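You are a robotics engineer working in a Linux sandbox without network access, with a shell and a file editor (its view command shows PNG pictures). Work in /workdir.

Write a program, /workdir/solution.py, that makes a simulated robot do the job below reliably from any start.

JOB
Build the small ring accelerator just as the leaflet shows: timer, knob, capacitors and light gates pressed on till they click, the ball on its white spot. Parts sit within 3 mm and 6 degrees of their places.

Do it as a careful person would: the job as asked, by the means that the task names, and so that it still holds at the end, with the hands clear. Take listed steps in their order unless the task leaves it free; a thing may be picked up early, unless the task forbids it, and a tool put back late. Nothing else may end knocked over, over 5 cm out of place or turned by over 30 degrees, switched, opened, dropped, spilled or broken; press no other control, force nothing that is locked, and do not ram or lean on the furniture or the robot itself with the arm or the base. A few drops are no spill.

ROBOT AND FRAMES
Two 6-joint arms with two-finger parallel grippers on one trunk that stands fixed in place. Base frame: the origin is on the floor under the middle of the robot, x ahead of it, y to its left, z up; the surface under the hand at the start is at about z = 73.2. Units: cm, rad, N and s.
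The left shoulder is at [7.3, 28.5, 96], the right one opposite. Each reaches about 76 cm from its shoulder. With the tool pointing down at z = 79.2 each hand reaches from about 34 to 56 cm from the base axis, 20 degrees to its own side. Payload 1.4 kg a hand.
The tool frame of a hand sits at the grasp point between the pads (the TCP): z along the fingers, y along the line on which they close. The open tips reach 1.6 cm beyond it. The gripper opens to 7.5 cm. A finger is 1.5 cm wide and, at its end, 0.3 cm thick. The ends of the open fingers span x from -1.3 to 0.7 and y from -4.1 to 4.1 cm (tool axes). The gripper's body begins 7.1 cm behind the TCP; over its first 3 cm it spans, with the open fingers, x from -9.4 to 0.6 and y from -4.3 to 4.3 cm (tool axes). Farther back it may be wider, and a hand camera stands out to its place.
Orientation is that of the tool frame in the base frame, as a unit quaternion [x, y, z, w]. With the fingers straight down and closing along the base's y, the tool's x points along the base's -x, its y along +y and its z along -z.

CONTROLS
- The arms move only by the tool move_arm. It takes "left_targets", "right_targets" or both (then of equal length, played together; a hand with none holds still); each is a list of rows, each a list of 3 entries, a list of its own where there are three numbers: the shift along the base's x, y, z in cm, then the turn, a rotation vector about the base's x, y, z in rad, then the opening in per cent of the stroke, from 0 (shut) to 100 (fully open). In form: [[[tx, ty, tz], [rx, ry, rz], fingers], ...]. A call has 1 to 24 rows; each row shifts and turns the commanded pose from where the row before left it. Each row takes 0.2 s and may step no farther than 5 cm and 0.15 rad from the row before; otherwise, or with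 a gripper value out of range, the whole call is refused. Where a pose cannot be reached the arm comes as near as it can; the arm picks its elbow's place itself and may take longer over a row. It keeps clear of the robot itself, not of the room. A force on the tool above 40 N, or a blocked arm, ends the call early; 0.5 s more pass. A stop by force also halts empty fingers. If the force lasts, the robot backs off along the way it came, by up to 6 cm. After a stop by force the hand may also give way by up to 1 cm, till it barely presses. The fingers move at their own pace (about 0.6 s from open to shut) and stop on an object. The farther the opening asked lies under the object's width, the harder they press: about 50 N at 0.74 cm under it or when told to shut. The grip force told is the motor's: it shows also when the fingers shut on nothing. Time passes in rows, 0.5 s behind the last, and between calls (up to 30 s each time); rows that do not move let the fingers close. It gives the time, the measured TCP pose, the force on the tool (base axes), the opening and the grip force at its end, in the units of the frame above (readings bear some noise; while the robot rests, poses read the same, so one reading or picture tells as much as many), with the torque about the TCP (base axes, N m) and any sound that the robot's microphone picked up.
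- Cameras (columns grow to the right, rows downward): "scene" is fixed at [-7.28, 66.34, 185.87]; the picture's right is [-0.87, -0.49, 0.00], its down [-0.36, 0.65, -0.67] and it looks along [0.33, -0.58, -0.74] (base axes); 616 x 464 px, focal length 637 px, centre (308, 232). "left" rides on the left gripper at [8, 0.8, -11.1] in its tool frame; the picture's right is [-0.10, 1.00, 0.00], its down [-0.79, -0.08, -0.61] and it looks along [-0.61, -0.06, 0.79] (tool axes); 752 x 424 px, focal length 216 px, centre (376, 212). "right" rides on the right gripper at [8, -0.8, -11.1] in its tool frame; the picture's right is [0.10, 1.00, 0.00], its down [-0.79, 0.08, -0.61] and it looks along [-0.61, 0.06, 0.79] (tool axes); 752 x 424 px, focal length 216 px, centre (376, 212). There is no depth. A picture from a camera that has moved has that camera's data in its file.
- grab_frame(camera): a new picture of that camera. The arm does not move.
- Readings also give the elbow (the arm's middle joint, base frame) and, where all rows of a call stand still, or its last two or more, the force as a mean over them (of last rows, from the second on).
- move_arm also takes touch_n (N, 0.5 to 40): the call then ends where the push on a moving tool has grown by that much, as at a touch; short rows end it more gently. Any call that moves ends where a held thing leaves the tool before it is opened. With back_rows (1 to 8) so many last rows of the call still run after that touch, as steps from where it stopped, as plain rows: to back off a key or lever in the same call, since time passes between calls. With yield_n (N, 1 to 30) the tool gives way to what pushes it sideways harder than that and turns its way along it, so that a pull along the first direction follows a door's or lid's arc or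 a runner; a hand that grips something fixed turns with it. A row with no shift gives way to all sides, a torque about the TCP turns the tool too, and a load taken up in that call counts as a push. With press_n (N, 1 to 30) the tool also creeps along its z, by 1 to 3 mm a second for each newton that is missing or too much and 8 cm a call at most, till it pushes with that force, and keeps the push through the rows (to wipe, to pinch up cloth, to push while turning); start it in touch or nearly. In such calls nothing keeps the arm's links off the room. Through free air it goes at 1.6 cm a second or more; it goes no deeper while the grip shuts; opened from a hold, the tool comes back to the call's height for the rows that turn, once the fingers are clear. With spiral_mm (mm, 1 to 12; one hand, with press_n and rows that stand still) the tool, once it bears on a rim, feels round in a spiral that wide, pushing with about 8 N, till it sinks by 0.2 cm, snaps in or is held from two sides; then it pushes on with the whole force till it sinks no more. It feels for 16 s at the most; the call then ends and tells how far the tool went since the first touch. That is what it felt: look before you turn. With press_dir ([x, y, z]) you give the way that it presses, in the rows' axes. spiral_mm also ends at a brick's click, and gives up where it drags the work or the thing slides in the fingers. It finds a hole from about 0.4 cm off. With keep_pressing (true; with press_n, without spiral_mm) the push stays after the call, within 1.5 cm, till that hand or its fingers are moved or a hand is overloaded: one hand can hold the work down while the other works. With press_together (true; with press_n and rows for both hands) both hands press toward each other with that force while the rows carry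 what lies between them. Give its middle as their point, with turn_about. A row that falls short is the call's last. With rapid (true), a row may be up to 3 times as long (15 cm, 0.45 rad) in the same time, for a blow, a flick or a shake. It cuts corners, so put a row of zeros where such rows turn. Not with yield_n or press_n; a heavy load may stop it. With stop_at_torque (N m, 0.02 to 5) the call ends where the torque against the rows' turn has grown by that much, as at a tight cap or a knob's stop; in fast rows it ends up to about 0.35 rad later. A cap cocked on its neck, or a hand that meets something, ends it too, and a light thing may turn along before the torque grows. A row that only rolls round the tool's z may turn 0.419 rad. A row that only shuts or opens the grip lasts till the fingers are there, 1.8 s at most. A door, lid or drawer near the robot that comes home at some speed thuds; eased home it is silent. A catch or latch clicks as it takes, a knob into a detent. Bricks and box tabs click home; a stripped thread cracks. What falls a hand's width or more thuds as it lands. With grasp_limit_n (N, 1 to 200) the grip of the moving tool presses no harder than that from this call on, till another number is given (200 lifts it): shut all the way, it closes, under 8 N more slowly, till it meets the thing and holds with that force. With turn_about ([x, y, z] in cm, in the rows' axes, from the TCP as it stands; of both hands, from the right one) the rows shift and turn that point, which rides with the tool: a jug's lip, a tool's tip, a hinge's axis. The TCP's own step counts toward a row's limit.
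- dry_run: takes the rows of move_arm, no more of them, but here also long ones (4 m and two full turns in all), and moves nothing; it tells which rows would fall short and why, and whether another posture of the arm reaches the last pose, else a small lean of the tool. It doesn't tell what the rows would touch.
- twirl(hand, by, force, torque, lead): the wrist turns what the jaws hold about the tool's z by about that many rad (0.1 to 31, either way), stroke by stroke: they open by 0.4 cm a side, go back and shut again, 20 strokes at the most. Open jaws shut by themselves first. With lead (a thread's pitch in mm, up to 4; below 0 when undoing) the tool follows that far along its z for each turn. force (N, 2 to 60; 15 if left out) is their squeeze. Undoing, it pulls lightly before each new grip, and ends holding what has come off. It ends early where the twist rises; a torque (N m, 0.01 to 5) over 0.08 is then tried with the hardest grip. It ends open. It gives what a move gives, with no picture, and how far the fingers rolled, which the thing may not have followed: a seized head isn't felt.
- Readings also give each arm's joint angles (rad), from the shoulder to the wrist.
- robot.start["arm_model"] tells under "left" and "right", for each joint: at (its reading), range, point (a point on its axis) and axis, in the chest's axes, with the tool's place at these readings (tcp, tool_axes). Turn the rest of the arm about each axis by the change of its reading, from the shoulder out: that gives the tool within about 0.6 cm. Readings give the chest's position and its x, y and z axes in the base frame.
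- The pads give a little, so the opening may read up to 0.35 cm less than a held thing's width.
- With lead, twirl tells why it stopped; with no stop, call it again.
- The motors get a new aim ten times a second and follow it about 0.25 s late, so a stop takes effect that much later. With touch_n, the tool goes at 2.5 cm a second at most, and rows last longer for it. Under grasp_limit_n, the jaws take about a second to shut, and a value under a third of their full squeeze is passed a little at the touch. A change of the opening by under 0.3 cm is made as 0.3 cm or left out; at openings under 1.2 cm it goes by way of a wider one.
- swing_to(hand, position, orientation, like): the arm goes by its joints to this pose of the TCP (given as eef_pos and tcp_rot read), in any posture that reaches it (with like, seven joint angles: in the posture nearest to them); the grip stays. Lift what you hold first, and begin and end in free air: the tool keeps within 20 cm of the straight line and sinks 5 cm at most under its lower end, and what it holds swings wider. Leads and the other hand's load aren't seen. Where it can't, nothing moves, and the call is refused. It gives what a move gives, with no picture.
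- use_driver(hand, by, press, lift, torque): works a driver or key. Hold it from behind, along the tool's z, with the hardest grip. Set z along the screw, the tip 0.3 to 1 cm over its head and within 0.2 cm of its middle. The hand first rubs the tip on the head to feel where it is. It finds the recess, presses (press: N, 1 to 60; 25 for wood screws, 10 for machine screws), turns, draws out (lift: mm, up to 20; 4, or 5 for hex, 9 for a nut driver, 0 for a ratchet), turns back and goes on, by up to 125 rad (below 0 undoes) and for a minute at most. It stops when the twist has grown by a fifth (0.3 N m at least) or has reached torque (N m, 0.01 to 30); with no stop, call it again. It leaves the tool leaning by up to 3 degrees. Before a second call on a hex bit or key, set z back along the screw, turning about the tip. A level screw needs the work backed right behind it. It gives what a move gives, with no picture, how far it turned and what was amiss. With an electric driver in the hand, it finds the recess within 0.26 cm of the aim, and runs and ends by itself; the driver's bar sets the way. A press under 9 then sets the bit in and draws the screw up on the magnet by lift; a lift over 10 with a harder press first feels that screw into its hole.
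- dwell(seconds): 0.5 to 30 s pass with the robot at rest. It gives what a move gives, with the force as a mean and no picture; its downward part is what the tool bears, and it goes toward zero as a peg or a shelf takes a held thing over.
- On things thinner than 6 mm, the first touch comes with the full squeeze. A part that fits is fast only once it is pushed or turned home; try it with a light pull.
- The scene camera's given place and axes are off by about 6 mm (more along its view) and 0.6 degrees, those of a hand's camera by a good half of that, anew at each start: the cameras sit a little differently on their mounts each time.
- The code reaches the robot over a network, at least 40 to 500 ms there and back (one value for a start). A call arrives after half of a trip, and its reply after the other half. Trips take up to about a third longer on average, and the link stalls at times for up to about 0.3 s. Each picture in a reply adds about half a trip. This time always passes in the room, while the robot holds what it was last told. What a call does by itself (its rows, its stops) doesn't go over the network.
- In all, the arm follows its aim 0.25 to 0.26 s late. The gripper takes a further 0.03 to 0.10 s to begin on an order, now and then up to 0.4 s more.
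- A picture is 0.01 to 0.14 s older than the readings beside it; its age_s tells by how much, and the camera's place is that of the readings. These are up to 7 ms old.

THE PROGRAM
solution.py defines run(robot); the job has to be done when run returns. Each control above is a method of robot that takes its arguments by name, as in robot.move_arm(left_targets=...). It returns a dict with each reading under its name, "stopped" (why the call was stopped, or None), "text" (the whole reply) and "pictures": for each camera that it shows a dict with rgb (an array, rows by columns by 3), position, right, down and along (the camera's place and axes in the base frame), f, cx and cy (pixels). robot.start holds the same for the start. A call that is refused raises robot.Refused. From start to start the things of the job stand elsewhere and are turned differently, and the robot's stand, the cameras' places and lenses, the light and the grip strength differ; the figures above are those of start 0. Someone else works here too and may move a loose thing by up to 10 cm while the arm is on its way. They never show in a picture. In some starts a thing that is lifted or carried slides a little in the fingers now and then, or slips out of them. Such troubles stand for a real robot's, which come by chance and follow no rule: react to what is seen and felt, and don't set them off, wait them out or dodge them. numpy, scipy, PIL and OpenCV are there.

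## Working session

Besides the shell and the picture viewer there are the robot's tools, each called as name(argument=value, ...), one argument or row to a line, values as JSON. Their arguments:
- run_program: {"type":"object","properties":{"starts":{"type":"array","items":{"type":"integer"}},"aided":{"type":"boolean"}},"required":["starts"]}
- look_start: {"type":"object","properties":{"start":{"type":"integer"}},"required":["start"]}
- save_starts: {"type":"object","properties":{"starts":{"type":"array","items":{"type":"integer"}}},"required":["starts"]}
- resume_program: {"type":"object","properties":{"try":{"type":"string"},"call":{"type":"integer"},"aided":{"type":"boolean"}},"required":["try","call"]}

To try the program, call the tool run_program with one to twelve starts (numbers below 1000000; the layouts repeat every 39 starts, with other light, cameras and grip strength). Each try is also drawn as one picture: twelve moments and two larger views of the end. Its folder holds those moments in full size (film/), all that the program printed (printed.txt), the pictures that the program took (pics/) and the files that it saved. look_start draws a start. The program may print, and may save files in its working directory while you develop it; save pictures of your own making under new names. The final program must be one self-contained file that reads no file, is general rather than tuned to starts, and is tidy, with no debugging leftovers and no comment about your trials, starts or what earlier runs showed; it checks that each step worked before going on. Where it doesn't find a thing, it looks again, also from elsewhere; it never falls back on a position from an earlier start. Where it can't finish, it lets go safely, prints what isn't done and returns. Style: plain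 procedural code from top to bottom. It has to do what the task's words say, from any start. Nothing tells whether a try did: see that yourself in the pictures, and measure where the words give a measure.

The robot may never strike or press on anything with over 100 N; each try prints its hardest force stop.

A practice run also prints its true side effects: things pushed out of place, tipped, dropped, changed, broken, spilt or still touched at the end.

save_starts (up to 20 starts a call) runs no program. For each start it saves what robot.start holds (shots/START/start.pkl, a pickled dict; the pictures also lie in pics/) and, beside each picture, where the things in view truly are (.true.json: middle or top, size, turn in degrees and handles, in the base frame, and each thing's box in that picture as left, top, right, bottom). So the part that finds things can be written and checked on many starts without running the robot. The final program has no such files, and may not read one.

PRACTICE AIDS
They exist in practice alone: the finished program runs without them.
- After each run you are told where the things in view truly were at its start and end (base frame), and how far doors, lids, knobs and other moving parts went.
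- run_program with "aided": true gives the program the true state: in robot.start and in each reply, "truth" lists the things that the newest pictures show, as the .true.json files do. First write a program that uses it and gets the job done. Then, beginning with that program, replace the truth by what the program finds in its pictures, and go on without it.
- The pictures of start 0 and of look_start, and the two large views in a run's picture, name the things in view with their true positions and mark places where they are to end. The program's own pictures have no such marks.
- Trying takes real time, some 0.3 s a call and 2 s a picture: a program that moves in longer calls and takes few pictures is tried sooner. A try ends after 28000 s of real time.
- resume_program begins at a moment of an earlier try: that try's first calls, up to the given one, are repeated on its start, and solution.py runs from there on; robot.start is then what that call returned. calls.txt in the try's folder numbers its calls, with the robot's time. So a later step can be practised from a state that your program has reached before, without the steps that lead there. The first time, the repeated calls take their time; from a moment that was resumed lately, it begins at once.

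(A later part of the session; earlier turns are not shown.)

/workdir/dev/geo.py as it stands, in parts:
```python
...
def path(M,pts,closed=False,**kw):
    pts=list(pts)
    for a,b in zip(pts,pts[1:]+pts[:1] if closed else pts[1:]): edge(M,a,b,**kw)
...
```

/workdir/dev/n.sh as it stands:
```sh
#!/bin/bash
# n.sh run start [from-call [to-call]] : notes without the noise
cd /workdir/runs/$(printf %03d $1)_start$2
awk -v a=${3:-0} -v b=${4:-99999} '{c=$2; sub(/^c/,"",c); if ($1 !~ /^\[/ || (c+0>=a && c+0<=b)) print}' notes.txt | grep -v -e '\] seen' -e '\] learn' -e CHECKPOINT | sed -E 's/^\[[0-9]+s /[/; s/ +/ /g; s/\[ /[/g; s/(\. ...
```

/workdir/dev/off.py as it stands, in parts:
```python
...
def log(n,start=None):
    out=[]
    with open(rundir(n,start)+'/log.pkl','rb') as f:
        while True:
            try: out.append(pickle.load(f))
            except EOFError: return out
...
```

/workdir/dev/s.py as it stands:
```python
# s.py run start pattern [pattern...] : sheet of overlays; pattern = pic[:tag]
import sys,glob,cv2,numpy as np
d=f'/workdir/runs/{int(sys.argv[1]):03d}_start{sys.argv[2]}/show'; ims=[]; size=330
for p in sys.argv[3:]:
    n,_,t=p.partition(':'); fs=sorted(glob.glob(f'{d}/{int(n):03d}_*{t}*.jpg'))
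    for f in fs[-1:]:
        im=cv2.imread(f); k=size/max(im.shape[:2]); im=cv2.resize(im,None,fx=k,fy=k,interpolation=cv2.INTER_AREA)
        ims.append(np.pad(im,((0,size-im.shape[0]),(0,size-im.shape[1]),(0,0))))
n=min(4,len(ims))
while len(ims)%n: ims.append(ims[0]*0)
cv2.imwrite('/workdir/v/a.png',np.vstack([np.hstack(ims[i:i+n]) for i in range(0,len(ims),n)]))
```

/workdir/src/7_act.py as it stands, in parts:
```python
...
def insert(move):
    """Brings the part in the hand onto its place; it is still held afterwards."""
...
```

run_program(
  starts=[0,1,2,3,4,5,6,7,19],
  aided=true,
)

```text
start 0: the program ran to its end; ended at 703 s after 653 calls; force stops 3, the hardest at 42 N; side effects: none; picture: runs/012_start0/film.png
truly, at the start (base frame, cm): ring board middle [40.1, -34.0, 74.7], turned -93.0 degrees; track curve middle [23.0, -1.4, 74.5], turned -3.0 degrees; track curve middle [30.6, -5.2, 74.5], turned -3.0 degrees; track curve middle [40.0, -5.8, 74.5], turned -170.0 degrees; track curve middle [54.0, -5.4, 74.5], turned -161.0 degrees; orange coil stage middle [28.5, -65.4, 75.6], turned -23.0 degrees; blue coil stage middle [26.7, -82.4, 75.6], turned -7.0 degrees; lock clip middle [33.8, 8.1, 74.9], turned -93.0 degrees; lock clip middle [48.7, 12.4, 74.9], turned 14.0 degrees; lock clip middle [52.7, 5.7, 74.9], turned -18.0 degrees; lock clip middle [57.8, 17.7, 74.7], turned -29.0 degrees; lock clip middle [37.8, 17.8, 74.7], turned -47.0 degrees; lock clip middle [23.8, 15.3, 74.9], turned 127.0 degrees; running ball middle [45.6, -81.1, 73.9], turned -157.0 degrees; light gate middle [22.2, -50.2, 73.9], turned 9.0 degrees; light gate middle [46.7, -60.4, 73.9], turned -71.0 degrees
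truly, at the end (base frame, cm): ring board middle [39.9, -33.9, 74.7], turned -93.0 degrees; track curve middle [23.0, -1.4, 74.5], turned -3.0 degrees; track curve middle [30.6, -5.2, 74.5], turned -3.0 degrees; track curve middle [40.0, -5.8, 74.5], turned -170.0 degrees; track curve middle [54.0, -5.4, 74.5], turned -161.0 degrees; orange coil stage middle [31.3, -33.5, 76.7], turned -93.0 degrees; blue coil stage middle [48.6, -34.4, 76.7], turned 87.0 degrees; lock clip middle [48.7, 12.4, 74.9], turned 14.0 degrees; lock clip middle [52.7, 5.7, 74.9], turned -18.0 degrees; lock clip middle [57.8, 17.7, 74.7], turned -29.0 degrees; lock clip middle [23.8, 15.3, 74.9], turned 127.0 degrees; light gate middle [47.7, -37.8, 78.3], turned -94.0 degrees; light gate middle [32.1, -30.1, 78.3], turned 87.0 degrees; film capacitor middle [17.3, -82.4, 74.3], turned 170.0 degrees; film capacitor middle [32.2, -74.4, 74.3], turned 74.0 degrees; timer module middle [39.9, -33.9, 76.2], turned -93.0 degrees

start 1: the program ran to its end; ended at 738 s after 363 calls; force stops 0; side effects: none; picture: runs/012_start1/film.png
truly, at the start (base frame, cm): ring board middle [33.7, -19.2, 74.7], turned -94.0 degrees; track curve middle [19.5, 11.8, 74.5], turned 3.0 degrees; track curve middle [31.3, 10.2, 74.5], turned -8.0 degrees; track curve middle [39.6, 10.5, 74.5], turned 2.0 degrees; track curve middle [47.8, 8.7, 74.5], turned -6.0 degrees; orange coil stage middle [39.3, -64.3, 75.6], turned 102.0 degrees; blue coil stage middle [31.1, -52.5, 75.6], turned 15.0 degrees; lock clip middle [56.8, 19.2, 74.8], turned 106.0 degrees; lock clip middle [68.2, 4.2, 74.7], turned -174.0 degrees; lock clip middle [48.9, 33.0, 74.7], turned 112.0 degrees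; lock clip middle [23.1, 24.6, 74.9], turned 6.0 degrees; lock clip middle [40.9, 27.9, 74.9], turned -123.0 degrees; lock clip middle [35.3, 32.9, 74.7], turned -148.0 degrees; running ball middle [53.8, -31.0, 73.9], turned -97.0 degrees; light gate middle [40.4, -45.5, 73.9], turned -72.0 degrees; light gate middle [31.2, -61.6, 73.9], turned -158.0 degrees
truly, at the end (base frame, cm): ring board middle [33.7, -19.2, 74.7], turned -94.0 degrees; track curve middle [31.3, 10.2, 74.5], turned -8.0 degrees; track curve middle [39.6, 10.5, 74.5], turned 2.0 degrees; track curve middle [47.8, 8.7, 74.5], turned -6.0 degrees; orange coil stage middle [25.1, -18.6, 76.7], turned -95.0 degrees; blue coil stage middle [42.4, -20.0, 76.7], turned 86.0 degrees; lock clip middle [68.2, 4.2, 74.7], turned -174.0 degrees; lock clip middle [48.9, 33.0, 74.7], turned 112.0 degrees; lock clip middle [40.9, 27.9, 74.9], turned -123.0 degrees; lock clip middle [35.3, 32.9, 74.7], turned -148.0 degrees; running ball middle [25.5, -21.9, 76.9], turned 63.0 degrees; light gate middle [41.5, -23.3, 78.3], turned 87.0 degrees; light gate middle [24.4, -14.6, 77.3], turned 89.0 degrees; film capacitor middle [20.9, -58.9, 74.3], turned 1.0 degrees; film capacitor middle [54.8, -68.9, 74.3], turned -68.0 degrees; timer module middle [33.7, -19.2, 76.2], turned -94.0 degrees

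start 2: the program ran to its end; ended at 549 s after 477 calls; force stops 1, the hardest at 40 N; side effects: none; picture: runs/012_start2/film.png
truly, at the start (base frame, cm): ring board middle [41.9, -13.5, 74.7], turned 179.0 degrees; track curve middle [28.1, 10.1, 74.5], turned -172.0 degrees; track curve middle [37.4, 12.5, 74.5], turned 2.0 degrees; track curve middle [45.3, 15.3, 74.5], turned 1.0 degrees; track curve middle [52.9, 14.1, 74.5], turned 2.0 degrees; orange coil stage middle [35.8, -44.8, 75.6], turned -103.0 degrees; blue coil stage middle [52.3, -33.0, 75.6], turned -155.0 degrees; lock clip middle [23.9, 22.9, 74.9], turned -100.0 degrees; lock clip middle [61.6, 29.4, 74.8], turned 53.0 degrees; lock clip middle [63.2, 8.5, 74.7], turned 102.0 degrees; lock clip middle [46.8, 29.5, 74.9], turned 148.0 degrees; lock clip middle [35.2, 28.0, 74.9], turned 11.0 degrees; lock clip middle [26.9, 30.4, 74.9], turned 174.0 degrees; running ball middle [62.0, -59.2, 73.7], turned 102.0 degrees; light gate middle [29.2, -33.1, 73.9], turned -68.0 degrees; light gate middle [31.5, -63.4, 73.9], turned 72.0 degrees
truly, at the end (base frame, cm): ring board middle [41.9, -13.5, 74.7], turned 179.0 degrees; track curve middle [28.1, 10.1, 74.5], turned -172.0 degrees; track curve middle [37.4, 12.5, 74.5], turned 2.0 degrees; track curve middle [52.9, 14.1, 74.5], turned 2.0 degrees; orange coil stage middle [42.1, -4.8, 76.7], turned 179.0 degrees; blue coil stage middle [41.8, -22.2, 76.7], turned -1.0 degrees; lock clip middle [23.9, 22.9, 74.9], turned -100.0 degrees; lock clip middle [61.6, 29.4, 74.8], turned 53.0 degrees; lock clip middle [63.2, 8.5, 74.7], turned 102.0 degrees; lock clip middle [35.2, 28.0, 74.9], turned 11.0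 degrees; lock clip middle [26.9, 30.4, 74.9], turned 174.0 degrees; light gate middle [45.5, -5.5, 78.3], turned -1.0 degrees; light gate middle [38.4, -21.5, 78.3], turned 179.0 degrees; film capacitor middle [39.3, -58.1, 74.3], turned 70.0 degrees; film capacitor middle [59.7, -53.3, 74.3], turned -39.0 degrees; timer module middle [41.9, -13.5, 76.2], turned 179.0 degrees

start 3: the program ran to its end; ended at 403 s after 300 calls; force stops 0; side effects: none; picture: runs/012_start3/film.png
truly, at the start (base frame, cm): ring board middle [39.0, -23.2, 74.7], turned -94.0 degrees; track curve middle [28.8, 8.0, 74.5], turned -1.0 degrees; track curve middle [36.3, 5.5, 74.5], turned -2.0 degrees; track curve middle [44.9, 7.1, 74.5], turned -12.0 degrees; track curve middle [56.5, 7.7, 74.5], turned 177.0 degrees; orange coil stage middle [27.4, -68.0, 75.6], turned 69.0 degrees; blue coil stage middle [32.3, -47.8, 75.6], turned 0.0 degrees; lock clip middle [47.9, 20.3, 74.9], turned 88.0 degrees; lock clip middle [30.0, 21.1, 74.9], turned -5.0 degrees; lock clip middle [25.4, 27.3, 74.7], turned 168.0 degrees; lock clip middle [22.6, -0.1, 74.9], turned 88.0 degrees; lock clip middle [46.1, 26.4, 74.8], turned -148.0 degrees; lock clip middle [64.2, 25.2, 74.7], turned 82.0 degrees; light gate middle [49.9, -60.9, 73.9], turned -69.0 degrees; light gate middle [45.3, -70.6, 73.9], turned 142.0 degrees; film capacitor middle [37.4, -66.9, 74.3], turned 173.0 degrees
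truly, at the end (base frame, cm): ring board middle [38.8, -23.2, 74.7], turned -94.0 degrees; track curve middle [28.8, 8.0, 74.5], turned -1.0 degrees; track curve middle [36.3, 5.5, 74.5], turned -2.0 degrees; track curve middle [44.9, 7.1, 74.5], turned -12.0 degrees; track curve middle [56.5, 7.7, 74.5], turned 177.0 degrees; orange coil stage middle [30.1, -22.5, 76.7], turned -94.0 degrees; blue coil stage middle [47.5, -23.8, 76.7], turned 86.0 degrees; lock clip middle [47.9, 20.3, 74.9], turned 88.0 degrees; lock clip middle [30.0, 21.1, 74.9], turned -5.0 degrees; lock clip middle [25.4, 27.3, 74.7], turned 168.0 degrees; lock clip middle [22.6, -0.1, 74.9], turned 88.0 degrees; lock clip middle [46.1, 26.4, 74.8], turned -148.0 degrees; lock clip middle [64.2, 25.2, 74.7], turned 82.0 degrees; running ball middle [30.6, -25.8, 76.9], turned 60.0 degrees; light gate middle [46.6, -27.2, 78.3], turned -94.0 degrees; light gate middle [31.1, -19.2, 78.3], turned 86.0 degrees

start 4: the program ran to its end; ended at 413 s after 330 calls; force stops 0; side effects: none; picture: runs/012_start4/film.png
truly, at the start (base frame, cm): ring board middle [41.2, -23.7, 74.7], turned -92.0 degrees; track curve middle [23.9, 3.7, 74.5], turned 179.0 degrees; track curve middle [33.7, 9.4, 74.5], turned -160.0 degrees; track curve middle [46.9, 7.6, 74.5], turned -3.0 degrees; track curve middle [58.8, 4.4, 74.5], turned -143.0 degrees; orange coil stage middle [31.6, -67.2, 75.6], turned -20.0 degrees; blue coil stage middle [27.4, -49.7, 75.6], turned -88.0 degrees; lock clip middle [25.6, 23.1, 74.9], turned -73.0 degrees; lock clip middle [40.0, 22.9, 74.9], turned -111.0 degrees; lock clip middle [34.6, 26.0, 74.8], turned 150.0 degrees; lock clip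 middle [51.2, 22.8, 74.9], turned -36.0 degrees; lock clip middle [51.3, 28.8, 74.7], turned 165.0 degrees; lock clip middle [58.6, 22.4, 74.9], turned 58.0 degrees; running ball middle [40.6, -70.0, 73.9], turned -163.0 degrees; light gate middle [52.2, -54.2, 73.9], turned -43.0 degrees; light gate middle [58.7, -54.8, 73.9], turned 54.0 degrees
truly, at the end (base frame, cm): ring board middle [41.2, -23.7, 74.7], turned -92.0 degrees; track curve middle [23.9, 3.7, 74.5], turned 179.0 degrees; track curve middle [33.7, 9.4, 74.5], turned -160.0 degrees; track curve middle [46.9, 7.6, 74.5], turned -3.0 degrees; track curve middle [58.8, 4.4, 74.5], turned -143.0 degrees; orange coil stage middle [32.5, -23.3, 76.7], turned -92.0 degrees; blue coil stage middle [49.9, -24.0, 76.7], turned 88.0 degrees; lock clip middle [25.6, 23.1, 74.9], turned -73.0 degrees; lock clip middle [40.0, 22.9, 74.9], turned -111.0 degrees; lock clip middle [34.6, 26.0, 74.8], turned 150.0 degrees; lock clip middle [51.2, 22.8, 74.9], turned -36.0 degrees; lock clip middle [51.3, 28.8, 74.7], turned 165.0 degrees; lock clip middle [58.6, 22.4, 74.9], turned 58.0 degrees; running ball middle [33.0, -26.9, 76.9], turned -94.0 degrees; light gate middle [33.3, -19.9, 78.3], turned 87.0 degrees; light gate middle [49.1, -27.3, 78.3], turned -91.0 degrees

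start 5: the program ran to its end; ended at 915 s after 534 calls; force stops 0; side effects: sr cap1 on the floor; sr rest was pushed out of place; filament orange was pushed out of place; picture: runs/012_start5/film.png
truly, at the start (base frame, cm): ring board middle [46.2, -19.5, 74.7], turned -90.0 degrees; track curve middle [30.4, 14.4, 74.5], turned 169.0 degrees; track curve middle [40.7, 8.8, 74.5], turned 0.0 degrees; track curve middle [52.7, 15.0, 74.5], turned -92.0 degrees; track curve middle [68.0, 15.7, 74.4], turned -3.0 degrees; orange coil stage middle [46.3, -47.6, 75.6], turned -170.0 degrees; blue coil stage middle [32.5, -45.0, 75.6], turned 85.0 degrees; lock clip middle [35.1, 28.3, 74.9], turned -76.0 degrees; lock clip middle [53.1, 25.8, 74.9], turned 179.0 degrees; lock clip middle [60.0, 22.1, 74.9], turned -138.0 degrees; lock clip middle [41.6, 23.3, 74.9], turned -92.0 degrees; lock clip middle [48.0, 31.8, 74.8], turned -131.0 degrees; lock clip middle [50.6, 4.2, 74.9], turned -36.0 degrees; running ball middle [60.3, -55.2, 73.9], turned 40.0 degrees; light gate middle [65.3, -57.5, 73.9], turned -9.0 degrees; light gate middle [68.6, -64.3, 73.7], turned -32.0 degrees
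truly, at the end (base frame, cm): ring board middle [60.5, -50.2, 76.0], turned -50.0 degrees; track curve middle [30.4, 14.4, 74.5], turned 169.0 degrees; track curve middle [40.7, 8.8, 74.5], turned 0.0 degrees; track curve middle [52.7, 15.0, 74.5], turned -92.0 degrees; track curve middle [68.0, 15.7, 74.4], turned -3.0 degrees; orange coil stage middle [48.0, -67.5, 75.6], turned 135.0 degrees; blue coil stage middle [38.6, -52.2, 75.6], turned 30.0 degrees; lock clip middle [35.1, 28.3, 74.9], turned -76.0 degrees; lock clip middle [53.1, 25.8, 74.9], turned 179.0 degrees; lock clip middle [60.0, 22.1, 74.9], turned -138.0 degrees; lock clip middle [41.6, 23.3, 74.9], turned -92.0 degrees; lock clip middle [48.0, 31.8, 74.8], turned -131.0 degrees; lock clip middle [50.6, 4.2, 74.9], turned -36.0 degrees; film capacitor middle [42.5, -68.9, 74.3], turned -90.0 degrees; timer module middle [60.4, -50.2, 77.5], turned -50.0 degrees

start 6: the program ran to its end; ended at 375 s after 323 calls; force stops 0; side effects: none; picture: runs/012_start6/film.png
truly, at the start (base frame, cm): ring board middle [34.8, -7.5, 74.7], turned -94.0 degrees; track curve middle [22.3, 21.0, 74.5], turned 3.0 degrees; track curve middle [31.5, 21.1, 74.5], turned 4.0 degrees; track curve middle [42.2, 24.6, 74.5], turned 0.0 degrees; track curve middle [59.5, 17.4, 74.4], turned -85.0 degrees; orange coil stage middle [34.5, -41.2, 75.6], turned -92.0 degrees; blue coil stage middle [25.3, -37.0, 75.6], turned -113.0 degrees; lock clip middle [19.8, 36.1, 74.9], turned 63.0 degrees; lock clip middle [47.0, 38.0, 74.9], turned -27.0 degrees; lock clip middle [29.9, 35.3, 74.9], turned 172.0 degrees; lock clip middle [28.5, 41.7, 74.8], turned 131.0 degrees; lock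 clip middle [50.0, 29.6, 74.9], turned -100.0 degrees; lock clip middle [42.0, 38.6, 74.9], turned -86.0 degrees; running ball middle [29.2, -50.2, 73.9], turned 122.0 degrees; light gate middle [51.0, -31.4, 73.9], turned -132.0 degrees; light gate middle [23.3, -47.1, 73.9], turned -107.0 degrees
truly, at the end (base frame, cm): ring board middle [34.8, -7.5, 74.7], turned -94.0 degrees; track curve middle [22.3, 21.0, 74.5], turned 3.0 degrees; track curve middle [31.5, 21.1, 74.5], turned 4.0 degrees; track curve middle [42.2, 24.6, 74.5], turned 0.0 degrees; track curve middle [59.5, 17.4, 74.4], turned -85.0 degrees; orange coil stage middle [26.2, -6.8, 76.7], turned -94.0 degrees; blue coil stage middle [43.4, -8.1, 76.7], turned 86.0 degrees; lock clip middle [19.8, 36.1, 74.9], turned 63.0 degrees; lock clip middle [47.0, 38.0, 74.9], turned -27.0 degrees; lock clip middle [29.9, 35.3, 74.9], turned 172.0 degrees; lock clip middle [28.5, 41.7, 74.8], turned 131.0 degrees; lock clip middle [50.0, 29.6, 74.9], turned -100.0 degrees; lock clip middle [42.0, 38.6, 74.9], turned -86.0 degrees; light gate middle [42.5, -11.5, 78.3], turned -94.0 degrees; light gate middle [27.1, -3.5, 78.3], turned -94.0 degrees; film capacitor middle [42.5, -53.6, 74.3], turned 169.0 degrees

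start 7: the program ran to its end; ended at 407 s after 281 calls; force stops 0; side effects: none; picture: runs/012_start7/film.png
truly, at the start (base frame, cm): ring board middle [40.9, -23.8, 74.7], turned -94.0 degrees; track curve middle [26.8, 6.2, 74.5], turned -8.0 degrees; track curve middle [35.1, 8.7, 74.5], turned 4.0 degrees; track curve middle [43.6, 5.0, 74.5], turned -2.0 degrees; track curve middle [57.9, 2.9, 74.5], turned -75.0 degrees; orange coil stage middle [41.4, -53.4, 75.6], turned -16.0 degrees; blue coil stage middle [28.2, -50.0, 75.6], turned -83.0 degrees; lock clip middle [61.6, 19.4, 74.8], turned -98.0 degrees; lock clip middle [27.6, 22.5, 74.9], turned 67.0 degrees; lock clip middle [46.0, 28.9, 74.7], turned 114.0 degrees; lock clip middle [47.2, 16.5, 74.9], turned -93.0 degrees; lock clip middle [51.0, 16.5, 74.9], turned -75.0 degrees; lock clip middle [50.9, 22.9, 74.9], turned 113.0 degrees; running ball middle [37.9, -61.4, 73.9], turned 128.0 degrees; light gate middle [53.7, -58.9, 73.9], turned -49.0 degrees; light gate middle [61.9, -59.4, 73.8], turned -30.0 degrees
truly, at the end (base frame, cm): ring board middle [40.9, -23.8, 74.7], turned -94.0 degrees; track curve middle [26.8, 6.2, 74.5], turned -8.0 degrees; track curve middle [35.1, 8.7, 74.5], turned 4.0 degrees; track curve middle [43.6, 5.0, 74.5], turned -2.0 degrees; track curve middle [57.9, 2.9, 74.5], turned -75.0 degrees; orange coil stage middle [32.3, -23.1, 76.7], turned -94.0 degrees; blue coil stage middle [49.5, -24.5, 76.7], turned 86.0 degrees; lock clip middle [61.6, 19.4, 74.8], turned -98.0 degrees; lock clip middle [27.6, 22.5, 74.9], turned 67.0 degrees; lock clip middle [46.0, 28.9, 74.7], turned 114.0 degrees; lock clip middle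 [47.2, 16.5, 74.9], turned -93.0 degrees; lock clip middle [51.0, 16.5, 74.9], turned -75.0 degrees; lock clip middle [50.9, 22.9, 74.9], turned 113.0 degrees; running ball middle [32.7, -26.7, 76.9], turned 136.0 degrees; light gate middle [29.0, -56.7, 74.6], turned -150.0 degrees; light gate middle [33.1, 0.0, 74.9], turned 151.0 degrees

start 19: the program ran to its end; ended at 961 s after 465 calls; force stops 0; side effects: filament orange tipped; sr gate0 on the floor; sr ball on the floor; filament orange on the floor; filament orange was pushed out of place; picture: runs/012_start19/film.png
truly, at the start (base frame, cm): ring board middle [33.4, -29.7, 74.7], turned -91.0 degrees; track curve middle [24.2, 1.2, 74.5], turned -170.0 degrees; track curve middle [51.1, 23.2, 74.4], turned 161.0 degrees; track curve middle [38.4, -3.8, 74.5], turned -54.0 degrees; track curve middle [57.6, 5.6, 74.4], turned -173.0 degrees; orange coil stage middle [39.3, -55.8, 75.6], turned -81.0 degrees; blue coil stage middle [24.3, -56.1, 75.6], turned -169.0 degrees; lock clip middle [28.7, 19.4, 74.9], turned 132.0 degrees; lock clip middle [43.1, 6.6, 74.9], turned 67.0 degrees; lock clip middle [19.8, 13.9, 74.9], turned 26.0 degrees; lock clip middle [52.5, -8.3, 74.9], turned -10.0 degrees; lock clip middle [32.6, 6.3, 74.9], turned 38.0 degrees; lock clip middle [31.9, 11.8, 74.9], turned -67.0 degrees; running ball middle [31.8, -64.4, 73.9], turned -140.0 degrees; light gate middle [58.4, -78.1, 73.7], turned 131.0 degrees; light gate middle [50.5, -43.7, 73.9], turned -21.0 degrees
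truly, at the end (base frame, cm): ring board middle [57.8, -53.5, 76.2], turned 162.0 degrees; track curve middle [24.2, 1.2, 74.5], turned -170.0 degrees; track curve middle [51.1, 23.2, 74.4], turned 161.0 degrees; track curve middle [38.4, -3.8, 74.5], turned -54.0 degrees; track curve middle [57.6, 5.6, 74.4], turned -173.0 degrees; orange coil stage middle [26.5, -68.6, 75.6], turned -143.0 degrees; blue coil stage middle [24.3, -56.1, 75.6], turned -170.0 degrees; lock clip middle [28.7, 19.4, 74.9], turned 132.0 degrees; lock clip middle [43.1, 6.6, 74.9], turned 67.0 degrees; lock clip middle [19.8, 13.9, 74.9], turned 26.0 degrees; lock clip middle [52.5, -8.3, 74.9], turned -10.0 degrees; lock clip middle [32.6, 6.3, 74.9], turned 38.0 degrees; lock clip middle [31.9, 11.8, 74.9], turned -67.0 degrees; film capacitor middle [24.9, -78.8, 74.3], turned -85.0 degrees; timer module middle [57.9, -53.4, 77.7], turned 162.0 degrees; timer knob middle [57.6, -68.9, 73.9], turned 64.0 degrees
```

```bash
cd /workdir; tr ' ' '\n' < /tmp/mem.txt | sort -n | head -3 | tr '\n' ' '; cat > dev/m.sh <<'E'
#!/bin/bash
# m.sh run start : the moves and troubles
cd /workdir/runs/$(printf %03d $1)_start$2
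grep -E 'MOVE|TROUBLE|END|SLID|stuck|felt|held at|pressed|Error|still moving' notes.txt | sed -E 's/^\[[0-9]+s /[/; s/ +/ /g; s/\[ /[/g; s/ \]/]/g; s/(\.[0-9])[0-9]+/\1/g; s/(held at|felt|pressed|stuck)( True| False)? \[([^ ]+ [^ ]+ [^ ]+)[^]]*\]/\1\2 [\3]/' | cut -c1-130
E
chmod +x dev/m.sh; for s in 5 19; do echo == $s; dev/m.sh 12 $s | head -16; done
```

```text
1698 1698 1698 == 5
[c53 p24] MOVE timer right [56.4 -45.8 74.2] 6.4 1.0 to [32.1 2.9 73.2] False 5.1 [0.3 -0.0 -0.9]
[c73 p27] MOVE timer right [32.0 3.0 74.4] 4.0 1.0 to [45.8 -19.8 74.2] True 0.8 [0. 0. -1.]
[c92 p31] felt [0.4 0.1 0.1] False [1. -0.5 8.8]
[c92 p31] held at [0.4 0.1 0.1] False
[c95 p31] pressed True [0.3 -0.1 2.3] [-1.9 -2.2 20.4]
[c101 p32] MOVE knob right [63.0 -51.6 74.0] 1.9 1.0 to [31.9 2.9 73.2] False 5.0 [0.3 -0.5 -0.7]
[c102 p32] TROUBLE the arm has not arrived: None
[c107 p32] MOVE knob right [63.0 -51.6 74.0] 1.9 1.0 to [45.8 -21.7 76.7] True 5.2 [0.4 0.2 -0.8]
[c108 p32] TROUBLE the arm has not arrived: None
[c113 p32] MOVE knob right [63.0 -51.6 74.0] 1.9 1.0 to [31.9 2.9 73.2] False 6.0 [0.4 -0.2 -0.8]
[c114 p32] TROUBLE the arm has not arrived: None
[c119 p32] MOVE blue coil right [31.3 -45.2 75.1] 4.6 1.0 to [53.8 -19.8 74.2] True 0.4 [-0.0 -0.1 -0.9]
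[c120 p32] TROUBLE the arm has not arrived: None
[c122 p32] MOVE blue coil right [31.3 -45.2 75.1] 4.6 1.0 to [53.8 -19.8 74.2] True 0.4 [0.0 0.1 -0.9]
[c131 p35] TROUBLE the board is not where it was
[c178 p48] TROUBLE the board is not to be found
== 19
[c53 p24] MOVE timer right [57.9 -59.4 74.0] 6.4 1.0 to [24.1 -66.3 73.2] False 5.5 [0.6 -0.0 -0.8]
[c74 p27] MOVE timer right [24.0 -66.4 74.4] 4.0 1.0 to [32.8 -29.5 74.2] True 0.8 [0. 0. -1.]
[c94 p31] felt [0.6 -1.4 0.3] False [0.8 1.7 9.]
[c94 p31] held at [0.6 -1.4 0.3] False
[c95 p31] pressed True [1.1 -0.7 1.8] [-2.7 -0.3 14.1]
[c101 p32] MOVE knob right [57.3 -68.0 73.8] 1.9 1.0 to [30.7 0.1 73.2] False 5.0 [0.4 -0.4 -0.7]
[c102 p32] TROUBLE the arm has not arrived: None
[c107 p32] MOVE knob right [57.3 -68.0 73.8] 1.9 1.0 to [30.7 0.1 73.2] False 6.0 [0.4 -0.4 -0.7]
[c121 p38] TROUBLE no grasp suits the part
[c135 p44] TROUBLE no grasp suits the part
[c137 p44] MOVE blue coil right [23.9 -56.5 75.2] 4.6 1.0 to [40.8 -29.7 74.2] True 0.4 [-0.1 -0.0 -0.9]
[c138 p44] TROUBLE the arm has not arrived: None
[c140 p44] MOVE blue coil right [23.9 -56.5 75.2] 4.6 1.0 to [40.8 -29.7 74.2] True 0.6 [0.1 0.0 -0.9]
[c152 p47] TROUBLE the board is not where it was
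[c158 p48] TROUBLE in recovery something lies under the part
[c205 p61] TROUBLE the board is not to be found
```

```bash
cd /workdir; dev/n.sh 12 5 91 104 | cut -c1-200; python - <<'E'
import sys; sys.path.insert(0,'/workdir/dev')
from off import *
for s in (5,19):
  L=log(12,s)
  for i in (92,95,96,97,98,99,100,102):
    e=L[i]
    if 'right_opening' in e: print(s,i,e['right_opening'],e['right_finger_force'],e['args'].get('right_targets',[[0,0,0]])[-1][2],e['right_eef_pos'],e['right_ft_force'])
E
```

```text
[c92 p31] TEXT ['the right tool went since the first touch: [-0.0, 0.0, -0.0]']
[c92 p31] felt [0.4 0.1 0.1 -0.2 0.5 0.1 ] False [1. -0.5 8.8]
[c92 p31] held at [0.4 0.1 0.1 -0.2 0.5 0.1 ] False
[c92 p31] press [0.4 0.1 0.1 -0.2 0.5 0.1 ] lag [0. 0. 0.] [1. -0.5 8.8]
[c93 p31] press [0.7 0.3 1.2 -0.3 0.0 -0.1] lag [0.2 0.1 -5.9] [-3.5 -1.6 10.5]
[c94 p31] press [0.2 0.2 1.4 0.0 -0.2 -0.1] lag [-0.2 0.0 -12.6] [-4.8 -3.2 14.4]
[c95 p31] TEXT ['heard: snap']
[c95 p31] pressed True [0.3 -0.1 2.3 -0.0 -0.2 -0.1] [-1.9 -2.2 20.4]
[c98 p31] rise [-0.3 -0.0 -0.7 -0.0 0.1 -0. ] lag [-0.3 -0.0 4.2] [0.4 -0.7 2.8]
[c99 p31] rise [5.9 1.6 -3.4 0.1 -1.0 -0.0] lag [5.5 1.6 12.7] [1.1 -0.5 -0.6]
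[c101 p32] refit 0.6 0.7 [-0.1 -0.1 -0.0 -0.0 -0.0 -0.0] free 0.0 [2.9 0.4 -3.0 -0.1 -0.3 -0.6]
[c101 p32] MOVE knob right [63.0 -51.6 74.0] 1.9 1.0 to [31.9 2.9 73.2] False 5.0 [0.3 -0.5 -0.7]
[c102 p32] TROUBLE the arm has not arrived: None
5 92 3.9 51.7 0.0 [45.99, -19.15, 77.04] [1.0, -0.5, 8.8]
5 95 3.9 51.8 0.0 [45.98, -19.13, 76.77] [-1.9, -2.2, 20.4]
5 96 3.9 51.6 0.0 [45.96, -19.16, 76.89] [-0.9, -0.8, 9.4]
5 97 5.81 0.1 77.33333333333333 [46.12, -18.94, 75.96] [-0.1, -0.8, 5.4]
5 98 5.81 0.0 77.33333333333333 [46.13, -18.92, 76.05] [0.4, -0.7, 2.8]
5 99 5.81 0.2 77.33333333333333 [45.47, -19.03, 76.29] [1.1, -0.5, -0.6]
5 100 5.81 0.0 77.33333333333333 [45.5, -19.11, 76.0] [-1.4, -0.3, 2.4]
5 102 4.72 51.9 39.2 [61.19, -47.6, 77.53] [-7.8, 4.7, -0.1]
19 92 3.88 55.5 0.0 [33.44, -29.9, 77.93] [0.3, -0.4, -0.4]
19 95 3.88 56.1 0.0 [33.36, -29.8, 76.86] [-2.7, -0.3, 14.1]
19 96 3.88 55.9 0.0 [33.39, -29.72, 76.87] [-0.9, -0.5, 10.3]
19 97 5.81 0.0 77.33333333333333 [33.38, -29.79, 76.97] [0.0, -0.8, 0.1]
19 98 5.77 0.2 77.33333333333333 [32.88, -29.78, 76.51] [0.4, 0.6, 1.9]
19 99 5.81 0.0 77.33333333333333 [33.33, -29.76, 77.98] [-0.7, -1.5, -1.3]
19 100 5.81 0.1 77.33333333333333 [32.8, -29.75, 77.03] [-1.1, 0.3, 1.5]
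19 102 3.92 55.8 39.2 [55.01, -67.38, 79.3] [-1.7, 0.7, -2.4]
```

View /workdir/runs/012_start5/film.png

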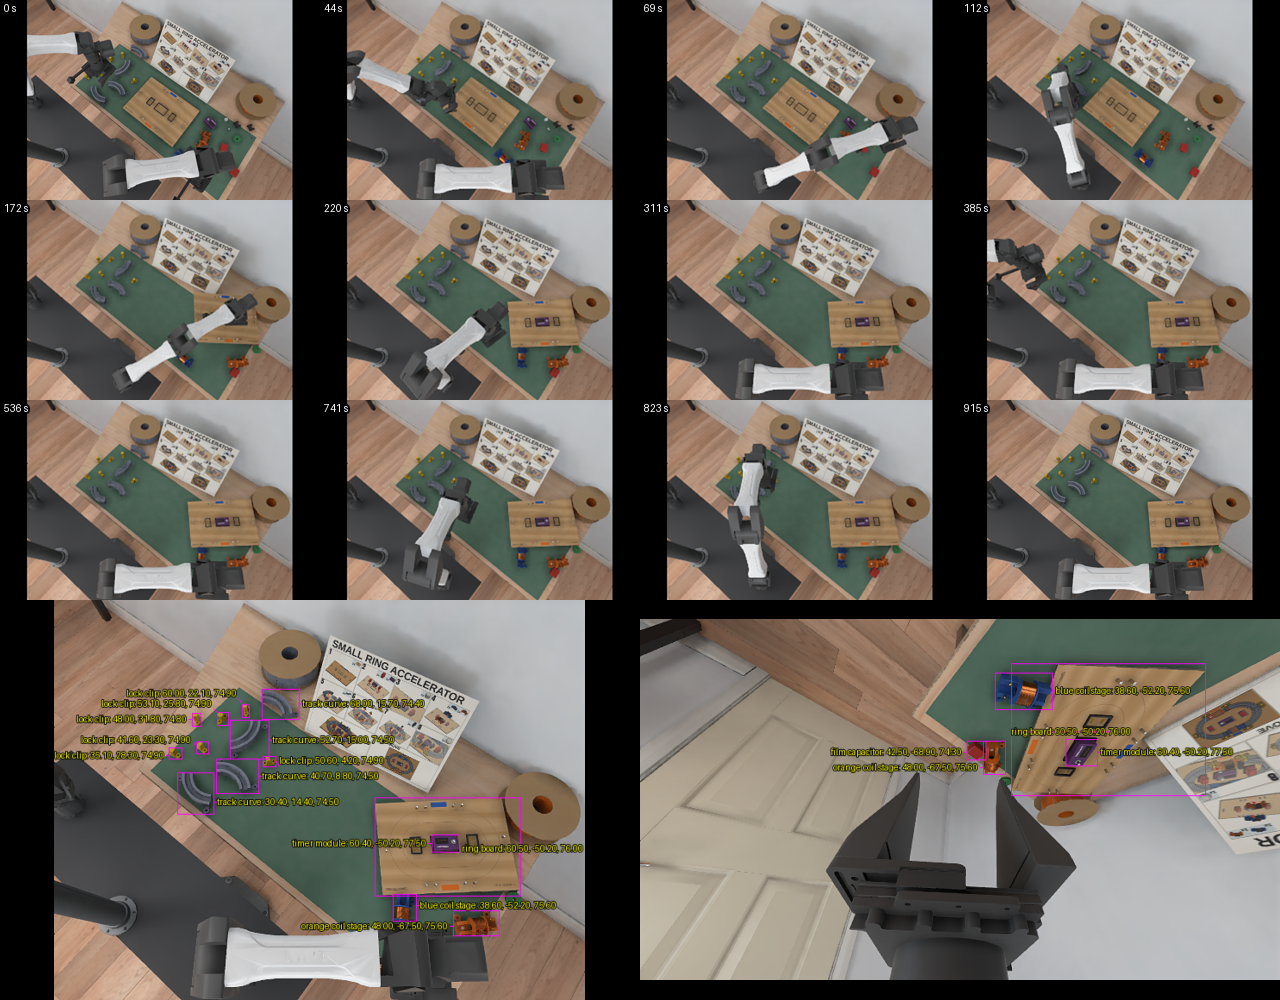

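```bash
cd /workdir; for s in 4 6 3; do echo == $s; dev/m.sh 12 $s | cut -c1-110| head -42; done
```

```text
== 4
[c51 p23] MOVE timer right [38.1 -54.7 74.2] 4.0 1.0 to [40.2 -23.7 74.2] True 0.8 [-0.0 0. -1.]
[c70 p27] held at [-2.3 0.2 -6.1] False
[c72 p27] felt [-3.1 0.6 -5.3] False [-0.7 -0.7 8.]
[c74 p28] stuck [-3.5 1.2 -6.2]
[c82 p29] MOVE knob right [21.3 -57.4 74.0] 1.9 1.0 to [40.1 -25.6 76.7] True 1.0 [-0.0 -0.0 -1.]
[c92 p32] SLID
[c106 p33] held at [-0.1 -1.6 3.2] False
[c107 p33] pressed True [0.7 -1.6 5.3] [-2. -0.4 10.]
[c113 p34] MOVE blue coil right [27.0 -49.7 75.1] 4.6 1.0 to [48.2 -24. 74.2] True 0.4 [-0. 0.1 -0.9]
[c142 p38] held at [-2.2 0.4 1.2] False
[c148 p39] MOVE orange coil right [30.7 -66.8 75.1] 4.6 1.0 to [32.2 -23.4 74.2] True 0.4 [-0.1 0.0 -0.9]
[c170 p43] held at [0.1 -0.4 2.0] False
[c176 p44] MOVE light gate right [50.9 -53.9 73.8] 3.4 1.0 to [28.5 -62.9 73.2] False 5.2 [0.5 -0.5 -0.6]
[c198 p47] MOVE light gate right [28.7 -63.0 74.9] 3.4 1.0 to [32.3 -19.9 76.7] True 0.7 [-0. 0. -1.]
[c218 p51] held at [0.1 -0.1 -3.9] False
[c220 p51] felt [0.4 -0.1 -0.2] False [-0.8 -1.5 8.]
[c221 p51] pressed True [0.4 -0.2 1.8] [-2.6 -4.3 14.8]
[c227 p52] MOVE light gate right [57.4 -55.0 73.8] 2.7 1.0 to [28.5 -53.1 73.8] False 10.8 [0.2 -0.2 -0.9]
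[c229 p53] MOVE light gate right [57.4 -55.2 73.9] 2.7 1.0 to [28.5 -53.1 73.8] False 10.9 [0.3 -0.2 -0.9]
[c250 p56] MOVE light gate right [28.5 -54.9 73.8] 3.4 1.0 to [39.1 -0.7 73.2] False 6.1 [0.0 0.5 -0.8]
[c271 p59] MOVE light gate right [39.5 -0.3 74.9] 3.4 1.0 to [48.1 -27.5 76.7] True 0.7 [-0. 0. -1.]
[c289 p63] held at [-0.2 -0.3 -6.5] False
[c291 p63] felt [-0.1 0.6 -0.1] True [-0.4 0.9 -1.]
[c291 p63] pressed True [-0.1 0.6 -0.1] [-0.4 0.9 -1.]
[c297 p64] MOVE ball right [39.6 -70.0 73.8] 1.4 1.0 to [32.1 -26.9 77.4] True 1.4 [0. 0. -1.]
[c322 p68] held at [-1.3 -0.3 -4.4] False
[c330 p69] END cpu 37.7 MB 340
== 6
[c51 p23] MOVE timer right [44.8 -40.0 74.2] 4.0 1.0 to [35.0 -7.2 74.2] True 0.8 [0.0 -0. -1.]
[c70 p27] held at [-0.2 -1.0 -0.2] False
[c72 p27] pressed True [-0.3 -0.8 1.2] [-1.4 -1.5 12.7]
[c78 p28] MOVE knob right [54.4 -6.3 74.0] 1.9 1.0 to [34.8 -9.2 76.7] True 1.1 [0.1 -0.1 -0.9]
[c88 p31] SLID
[c92 p32] SLID
[c99 p32] held at [0.3 0.9 -3.5] False
[c105 p32] pressed False [-0.5 0.6 -0.9] [-1. 4.9 16.5]
[c107 p33] stuck [-0.3 0.9 -3.5]
[c115 p34] MOVE blue coil right [26.1 -37.1 75.1] 4.6 1.0 to [43. -7.8 74.2] True 0.5 [0. 0. -1.]
[c137 p38] held at [0.2 -0.6 0.4] False
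[c143 p39] MOVE orange coil right [35.4 -41.1 75.1] 4.6 1.0 to [27.0 -6.7 74.2] True 0.4 [0. -0.1 -0.9]
[c165 p43] held at [-0.9 -0.4 0.7] False
[c171 p44] MOVE light gate right [51.6 -30.7 73.8] 3.4 1.0 to [44.2 -41.2 73.8] False 9.3 [0.2 0.3 -0.9]
[c192 p47] MOVE light gate right [45.2 -39.7 73.8] 3.4 1.0 to [34.9 -43.9 73.2] False 6.2 [-0.2 -0.5 -0.8]
[c212 p50] MOVE light gate right [35.6 -43.8 74.9] 3.4 1.0 to [42.7 -11.3 76.7] True 0.8 [-0.1 -0.0 -0.9]
[c236 p54] held at [-0.5 -0.0 -0.9] False
[c239 p54] pressed True [-0.4 -0.5 1.3] [-1.2 2.6 12.]
[c245 p55] MOVE light gate right [23.7 -46.6 73.8] 3.4 1.0 to [24.9 -31.7 73.2] False 5.5 [-0.2 -0.7 -0.6]
[c268 p58] MOVE light gate right [24.9 -31.6 74.9] 3.4 1.0 to [27.2 -3.2 76.7] True 1.0 [0. 0. -1.]
[c289 p62] held at [0.3 0.9 -0.4] False
[c290 p62] pressed True [0.0 0.5 0.3] [-2.3 0. 15.4]
[c296 p63] MOVE ball right [29.5 -50.1 73.9] 1.4 1.0 to [26.7 -10.2 77.4] True 2.1 [-0. 0. -1.]
[c315 p67] held at [-2.2 -1.9 -4.1] False
[c323 p68] END cpu 33.4 MB 336
== 3
[c51 p23] MOVE timer right [30.6 -57.1 74.2] 4.0 1.0 to [39.0 -23.3 74.2] True 0.9 [0. 0. -1.]
[c73 p27] felt [0.7 -0.9 -2.9] True [-4.3 -2.7 0.3]
[c73 p27] held at [0.7 -0.9 -2.9] True
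[c73 p27] pressed True [0.7 -0.9 -2.9] [-4.3 -2.7 0.3]
[c79 p28] MOVE knob right [56.7 -26.1 74.0] 1.9 1.0 to [38.9 -25.2 76.7] True 1.1 [0. -0. -1.]
[c92 p32] SLID
[c95 p32] felt [-0.3 2.4 7.1] False [0.1 3.5 9.8]
[c95 p32] held at [-0.3 2.4 7.1] False
[c95 p32] pressed False [-0.3 2.4 7.1] [0.1 3.5 9.8]
[c97 p33] stuck [-0.0 0.0 6.1]
[c105 p34] MOVE blue coil right [32.3 -47.2 75.2] 4.6 1.0 to [47. -23.9 74.2] True 0.4 [-0.1 -0. -0.9]
[c127 p38] held at [-0.4 -0.8 0.9] False
[c133 p39] MOVE orange coil right [26.7 -67.9 75.2] 4.6 1.0 to [31.0 -22.7 74.2] True 0.4 [0.0 0.1 -0.9]
[c159 p43] held at [-1.1 -0.6 0.8] False
[c165 p44] MOVE light gate right [49.7 -60.6 73.8] 3.4 1.0 to [29.5 -60.7 73.2] False 5.3 [0.2 -0.7 -0.6]
[c188 p47] MOVE light gate right [29.7 -60.8 74.9] 3.4 1.0 to [46.7 -27.4 76.7] True 0.8 [-0. 0. -1.]
[c206 p51] felt [-0.4 -0.2 -0.3] True [0. 0.1 -1.5]
[c206 p51] held at [-0.4 -0.2 -0.3] True
[c206 p51] pressed True [-0.4 -0.2 -0.3] [0. 0.1 -1.5]
[c212 p52] MOVE light gate right [45.5 -70.9 73.7] 3.4 1.0 to [27.9 -61.9 73.8] False 9.3 [0.3 -0.2 -0.9]
[c232 p55] MOVE light gate right [29.6 -61.1 73.8] 3.4 1.0 to [29.5 -61.1 73.2] False 6.2 [-0.5 -0.2 -0.8]
[c253 p58] MOVE light gate right [30.0 -61.5 74.9] 3.4 1.0 to [31.2 -19.2 76.7] True 0.9 [-0.1 -0. -0.9]
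[c267 p62] felt [0.2 0.7 -0.0] True [0.6 -0.3 -0.9]
[c267 p62] held at [0.2 0.7 -0.0] True
[c267 p62] pressed True [0.2 0.7 -0.0] [0.6 -0.3 -0.9]
[c273 p63] MOVE ball right [47.5 -53.1 73.8] 1.4 1.0 to [30.7 -26.1 77.4] True 1.5 [0. -0. -1.]
[c286 p67] SLID
[c292 p67] held at [-0.8 -0.7 -3.4] False
[c300 p68] END cpu 33.6 MB 335
```

```bash
cd /workdir; dev/n.sh 12 4 60 81 | cut -c1-140 | grep -v recheck; echo; dev/n.sh 12 6 84 114 | grep -v -e recheck -e settle| cut -c1-140; python dev/s.py 12 6 29:hover 30:grasp 31:hand 32:hand 33:hand 34:seat 67:hand 68:seat
```

```text
[c61 p26] refit 0.6 0.7 [0.6 -0.1 0.1 0.0 -2.6 -0.6] free -0.0 [0.5 -0.1 0.2 -0.0 -2.7 -0.6]
[c61 p26] settle [1.7 0.5 -5.3 2.7 0.1 0.9]
[c62 p26] lower [1.4 0.2 -17.2 0. -0.3 -0.1] lag [0. 0. 0.] [-2.7 0.5 0.7]
[c64 p27] refit 0.6 0.8 [0.3 -0.3 0.5 -0.2 -2.3 -0.7 ] free -0.0 [0.1 -0.4 0.9 -0.3 -2.2 -0.7]
[c64 p27] settle [-1.1 -1.0 -2.9 -0.2 0.0 -0.3]
[c65 p27] settle [0.6 -0.6 0.8 -0.1 -0.0 -0.0]
[c66 p27] lower [0.0 0.3 -9.4 -0.1 -0.1 0.0] lag [0. 0. 0.] [-0.2 0.2 -0.2]
[c67 p27] lower [-0.7 0.3 -8.3 -0.1 -0.1 0.0] lag [-0.7 0.3 -1.9] [-2.4 0.3 0.5]
[c68 p27] lower [-2.2 -0.6 -6.4 0.3 0.2 -0.0] lag [-3.0 -0.3 -3.0] [-0.2 -1. 1.3]
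[c69 p27] lower [-2.1 0.2 -6.4 -0.0 0.3 -0.0] lag [-5.2 0.0 -6.1] [-1.3 1.1 4.5]
[c70 p27] held at [-2.3 0.2 -6.1 -0.0 0.4 -0.0] False
[c72 p27] TEXT ['the right tool went since the first touch: [0.0, -0.0, -0.0]']
[c72 p27] felt [-3.1 0.6 -5.3 -1.4 4.0 0.7] False [-0.7 -0.7 8. ]
[c74 p28] refit 0.6 0.7 [0.2 -0.1 0.4 0.2 -2.1 -0.5] free -0.0 [-0.2 -0.1 1.0 0.2 -1.8 -0.6]
[c74 p28] stuck [-3.5 1.2 -6.2 -1.8 4.5 0.7]
[c75 p28] rise [0.5 -0.8 -0.4 0.1 -0.1 -0.1 ] lag [0.5 -0.9 4.6] [0.3 0. 4.3]
[c76 p28] rise [6.4 -0.0 -0.2 0.1 -1.5 0.0] lag [7.1 -1.0 14.8] [1.3 0.5 -1.2]
[c79 p28] rise [-0.1 0.3 -0.9 0. -0.0 0.0] lag [-0.0 0.3 4.0] [-0.2 -0.2 0.8]
[c80 p28] rise [1.2 0.3 -7.9 0.0 -0.4 0.0] lag [1.1 0.6 8.2] [0.3 0.4 -0.7]
[c81 p28] rise [6.0 0.8 -37.6 0.5 -1.8 -0.0] lag [7.3 1.5 10.9] [-0.1 -0.7 -1.1]

[c84 p30] refit 0.5 0.5 [-0.7 1.0 1.1 -0.1 -0.1 -1.3] free 0.0 [-1.6 1.7 -0.1 0.2 0.3 -3.4]
[c86 p30] shut 1.8 50.3 [0.0 0.4 1.8 0.2 -0.0 0.0]
[c88 p31] refit 0.5 0.5 [0.0 -0.3 0.3 -0.4 -0.7 -0.4] free 0.1 [1.2 -0.4 -2.4 5.8 10.0 -0.1]
[c88 p31] SLID
[c89 p31] lower [1.0 0.8 -25.5 -0.5 -0.0 0.1] lag [0. 0. 0.] [-1.6 -1.9 -0.4]
[c90 p31] lower [-1.2 -1.3 -20.6 0.4 -0.1 0.1] lag [-1.2 -1.3 -0.2] [-1.3 -1.5 -0.2]
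[c92 p32] refit 0.6 0.4 [0.0 0.2 -0.0 0.7 0.2 -0.1] free 0.0 [-1.7 1.0 -0.9 3.1 6.3 0.1]
[c92 p32] SLID
[c94 p32] lower [-0.3 -0.5 -15.1 -0.0 -0.0 -0.0] lag [0. 0. 0.] [0.3 -2.1 -0.4]
[c95 p32] lower [-0.6 -0.7 -13.7 -0.1 0.0 -0.0] lag [-0.6 -0.7 -1.6 ] [0.3 0.6 0.8]
[c96 p32] lower [0.3 0.3 -10.5 0.2 -0.2 0.0] lag [-0.3 -0.4 -1.4] [-0.7 -1.1 -0.7]
[c97 p32] lower [-0.7 1.1 -5.7 0.1 0.1 0.1 ] lag [-0.9 0.6 0.3] [0.5 0.3 0. ]
[c98 p32] lower [0.3 0.7 -4.2 0.1 0.2 -0.1] lag [0.0 0.3 -4.1] [0.8 0.3 0.8]
[c99 p32] held at [0.3 0.9 -3.5 0.2 0.2 -0.1] False
[c99 p32] press [0.3 0.9 -3.5 0.2 0.2 -0.1] lag [0.8 -0.1 -9.8] [-0.1 0.1 2.5]
[c100 p32] press [-0.2 1.4 -3.3 0.3 0.1 -0.1] lag [0.2 0.4 -16.6] [-0.7 0.4 5.1]
[c101 p32] press [-0.5 1.2 -2.7 0.5 0.3 -0.3] lag [-0.1 0.3 -23.0] [-0.9 1.3 8. ]
[c102 p32] press [-0.6 1.1 -1.6 0.7 0.1 -0.3] lag [-0.4 0.2 -29.0] [-0.7 2.5 9.4]
[c103 p32] press [-0.5 0.5 -1.4 0.4 0.2 -0.2] lag [-0.4 -0.2 -35.8] [-0.2 4.1 11.1]
[c104 p32] press [-0.2 -0.1 -1.1 0.5 0.0 -0.4 ] lag [-0.2 -0.8 -42.6] [-1.3 1.9 13.9]
[c105 p32] pressed False [-0.5 0.6 -0.9 0.5 0.0 -0.3] [-1. 4.9 16.5]
[c107 p33] refit 0.7 0.4 [-0.3 0.1 -0.4 0.4 0.3 -0.1] free 0.0 [1.4 -0.8 -2.9 -6.1 -11.1 -0.1]
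[c107 p33] stuck [-0.3 0.9 -3.5 0.5 0.3 -0.6]
[c108 p33] rise [0.4 0.0 -0.3 -0.0 -0.0 0.0] lag [0.5 -0.0 4.6] [1.6 1.6 -0.8]
[c109 p33] rise [0.1 -0.1 -1.1 -0.3 -0.2 0.1] lag [0.7 -0.2 15.5] [-0.5 -3.4 -3.5]
[c112 p33] rise [0.6 0.4 -0.8 0.0 -0.1 0.0] lag [0.7 0.4 4.1] [0.7 0.5 -0.2]
[c113 p33] rise [0.7 0.2 -10.7 0.1 -0.1 0.0] lag [1.4 0.6 5.3] [-0.3 -0.6 0.1]
[c114 p33] rise [-0.2 -0.5 -41.0 -0.0 -0.1 0.0] lag [1.1 0.1 4.2] [0.3 0.1 -0.7]
```

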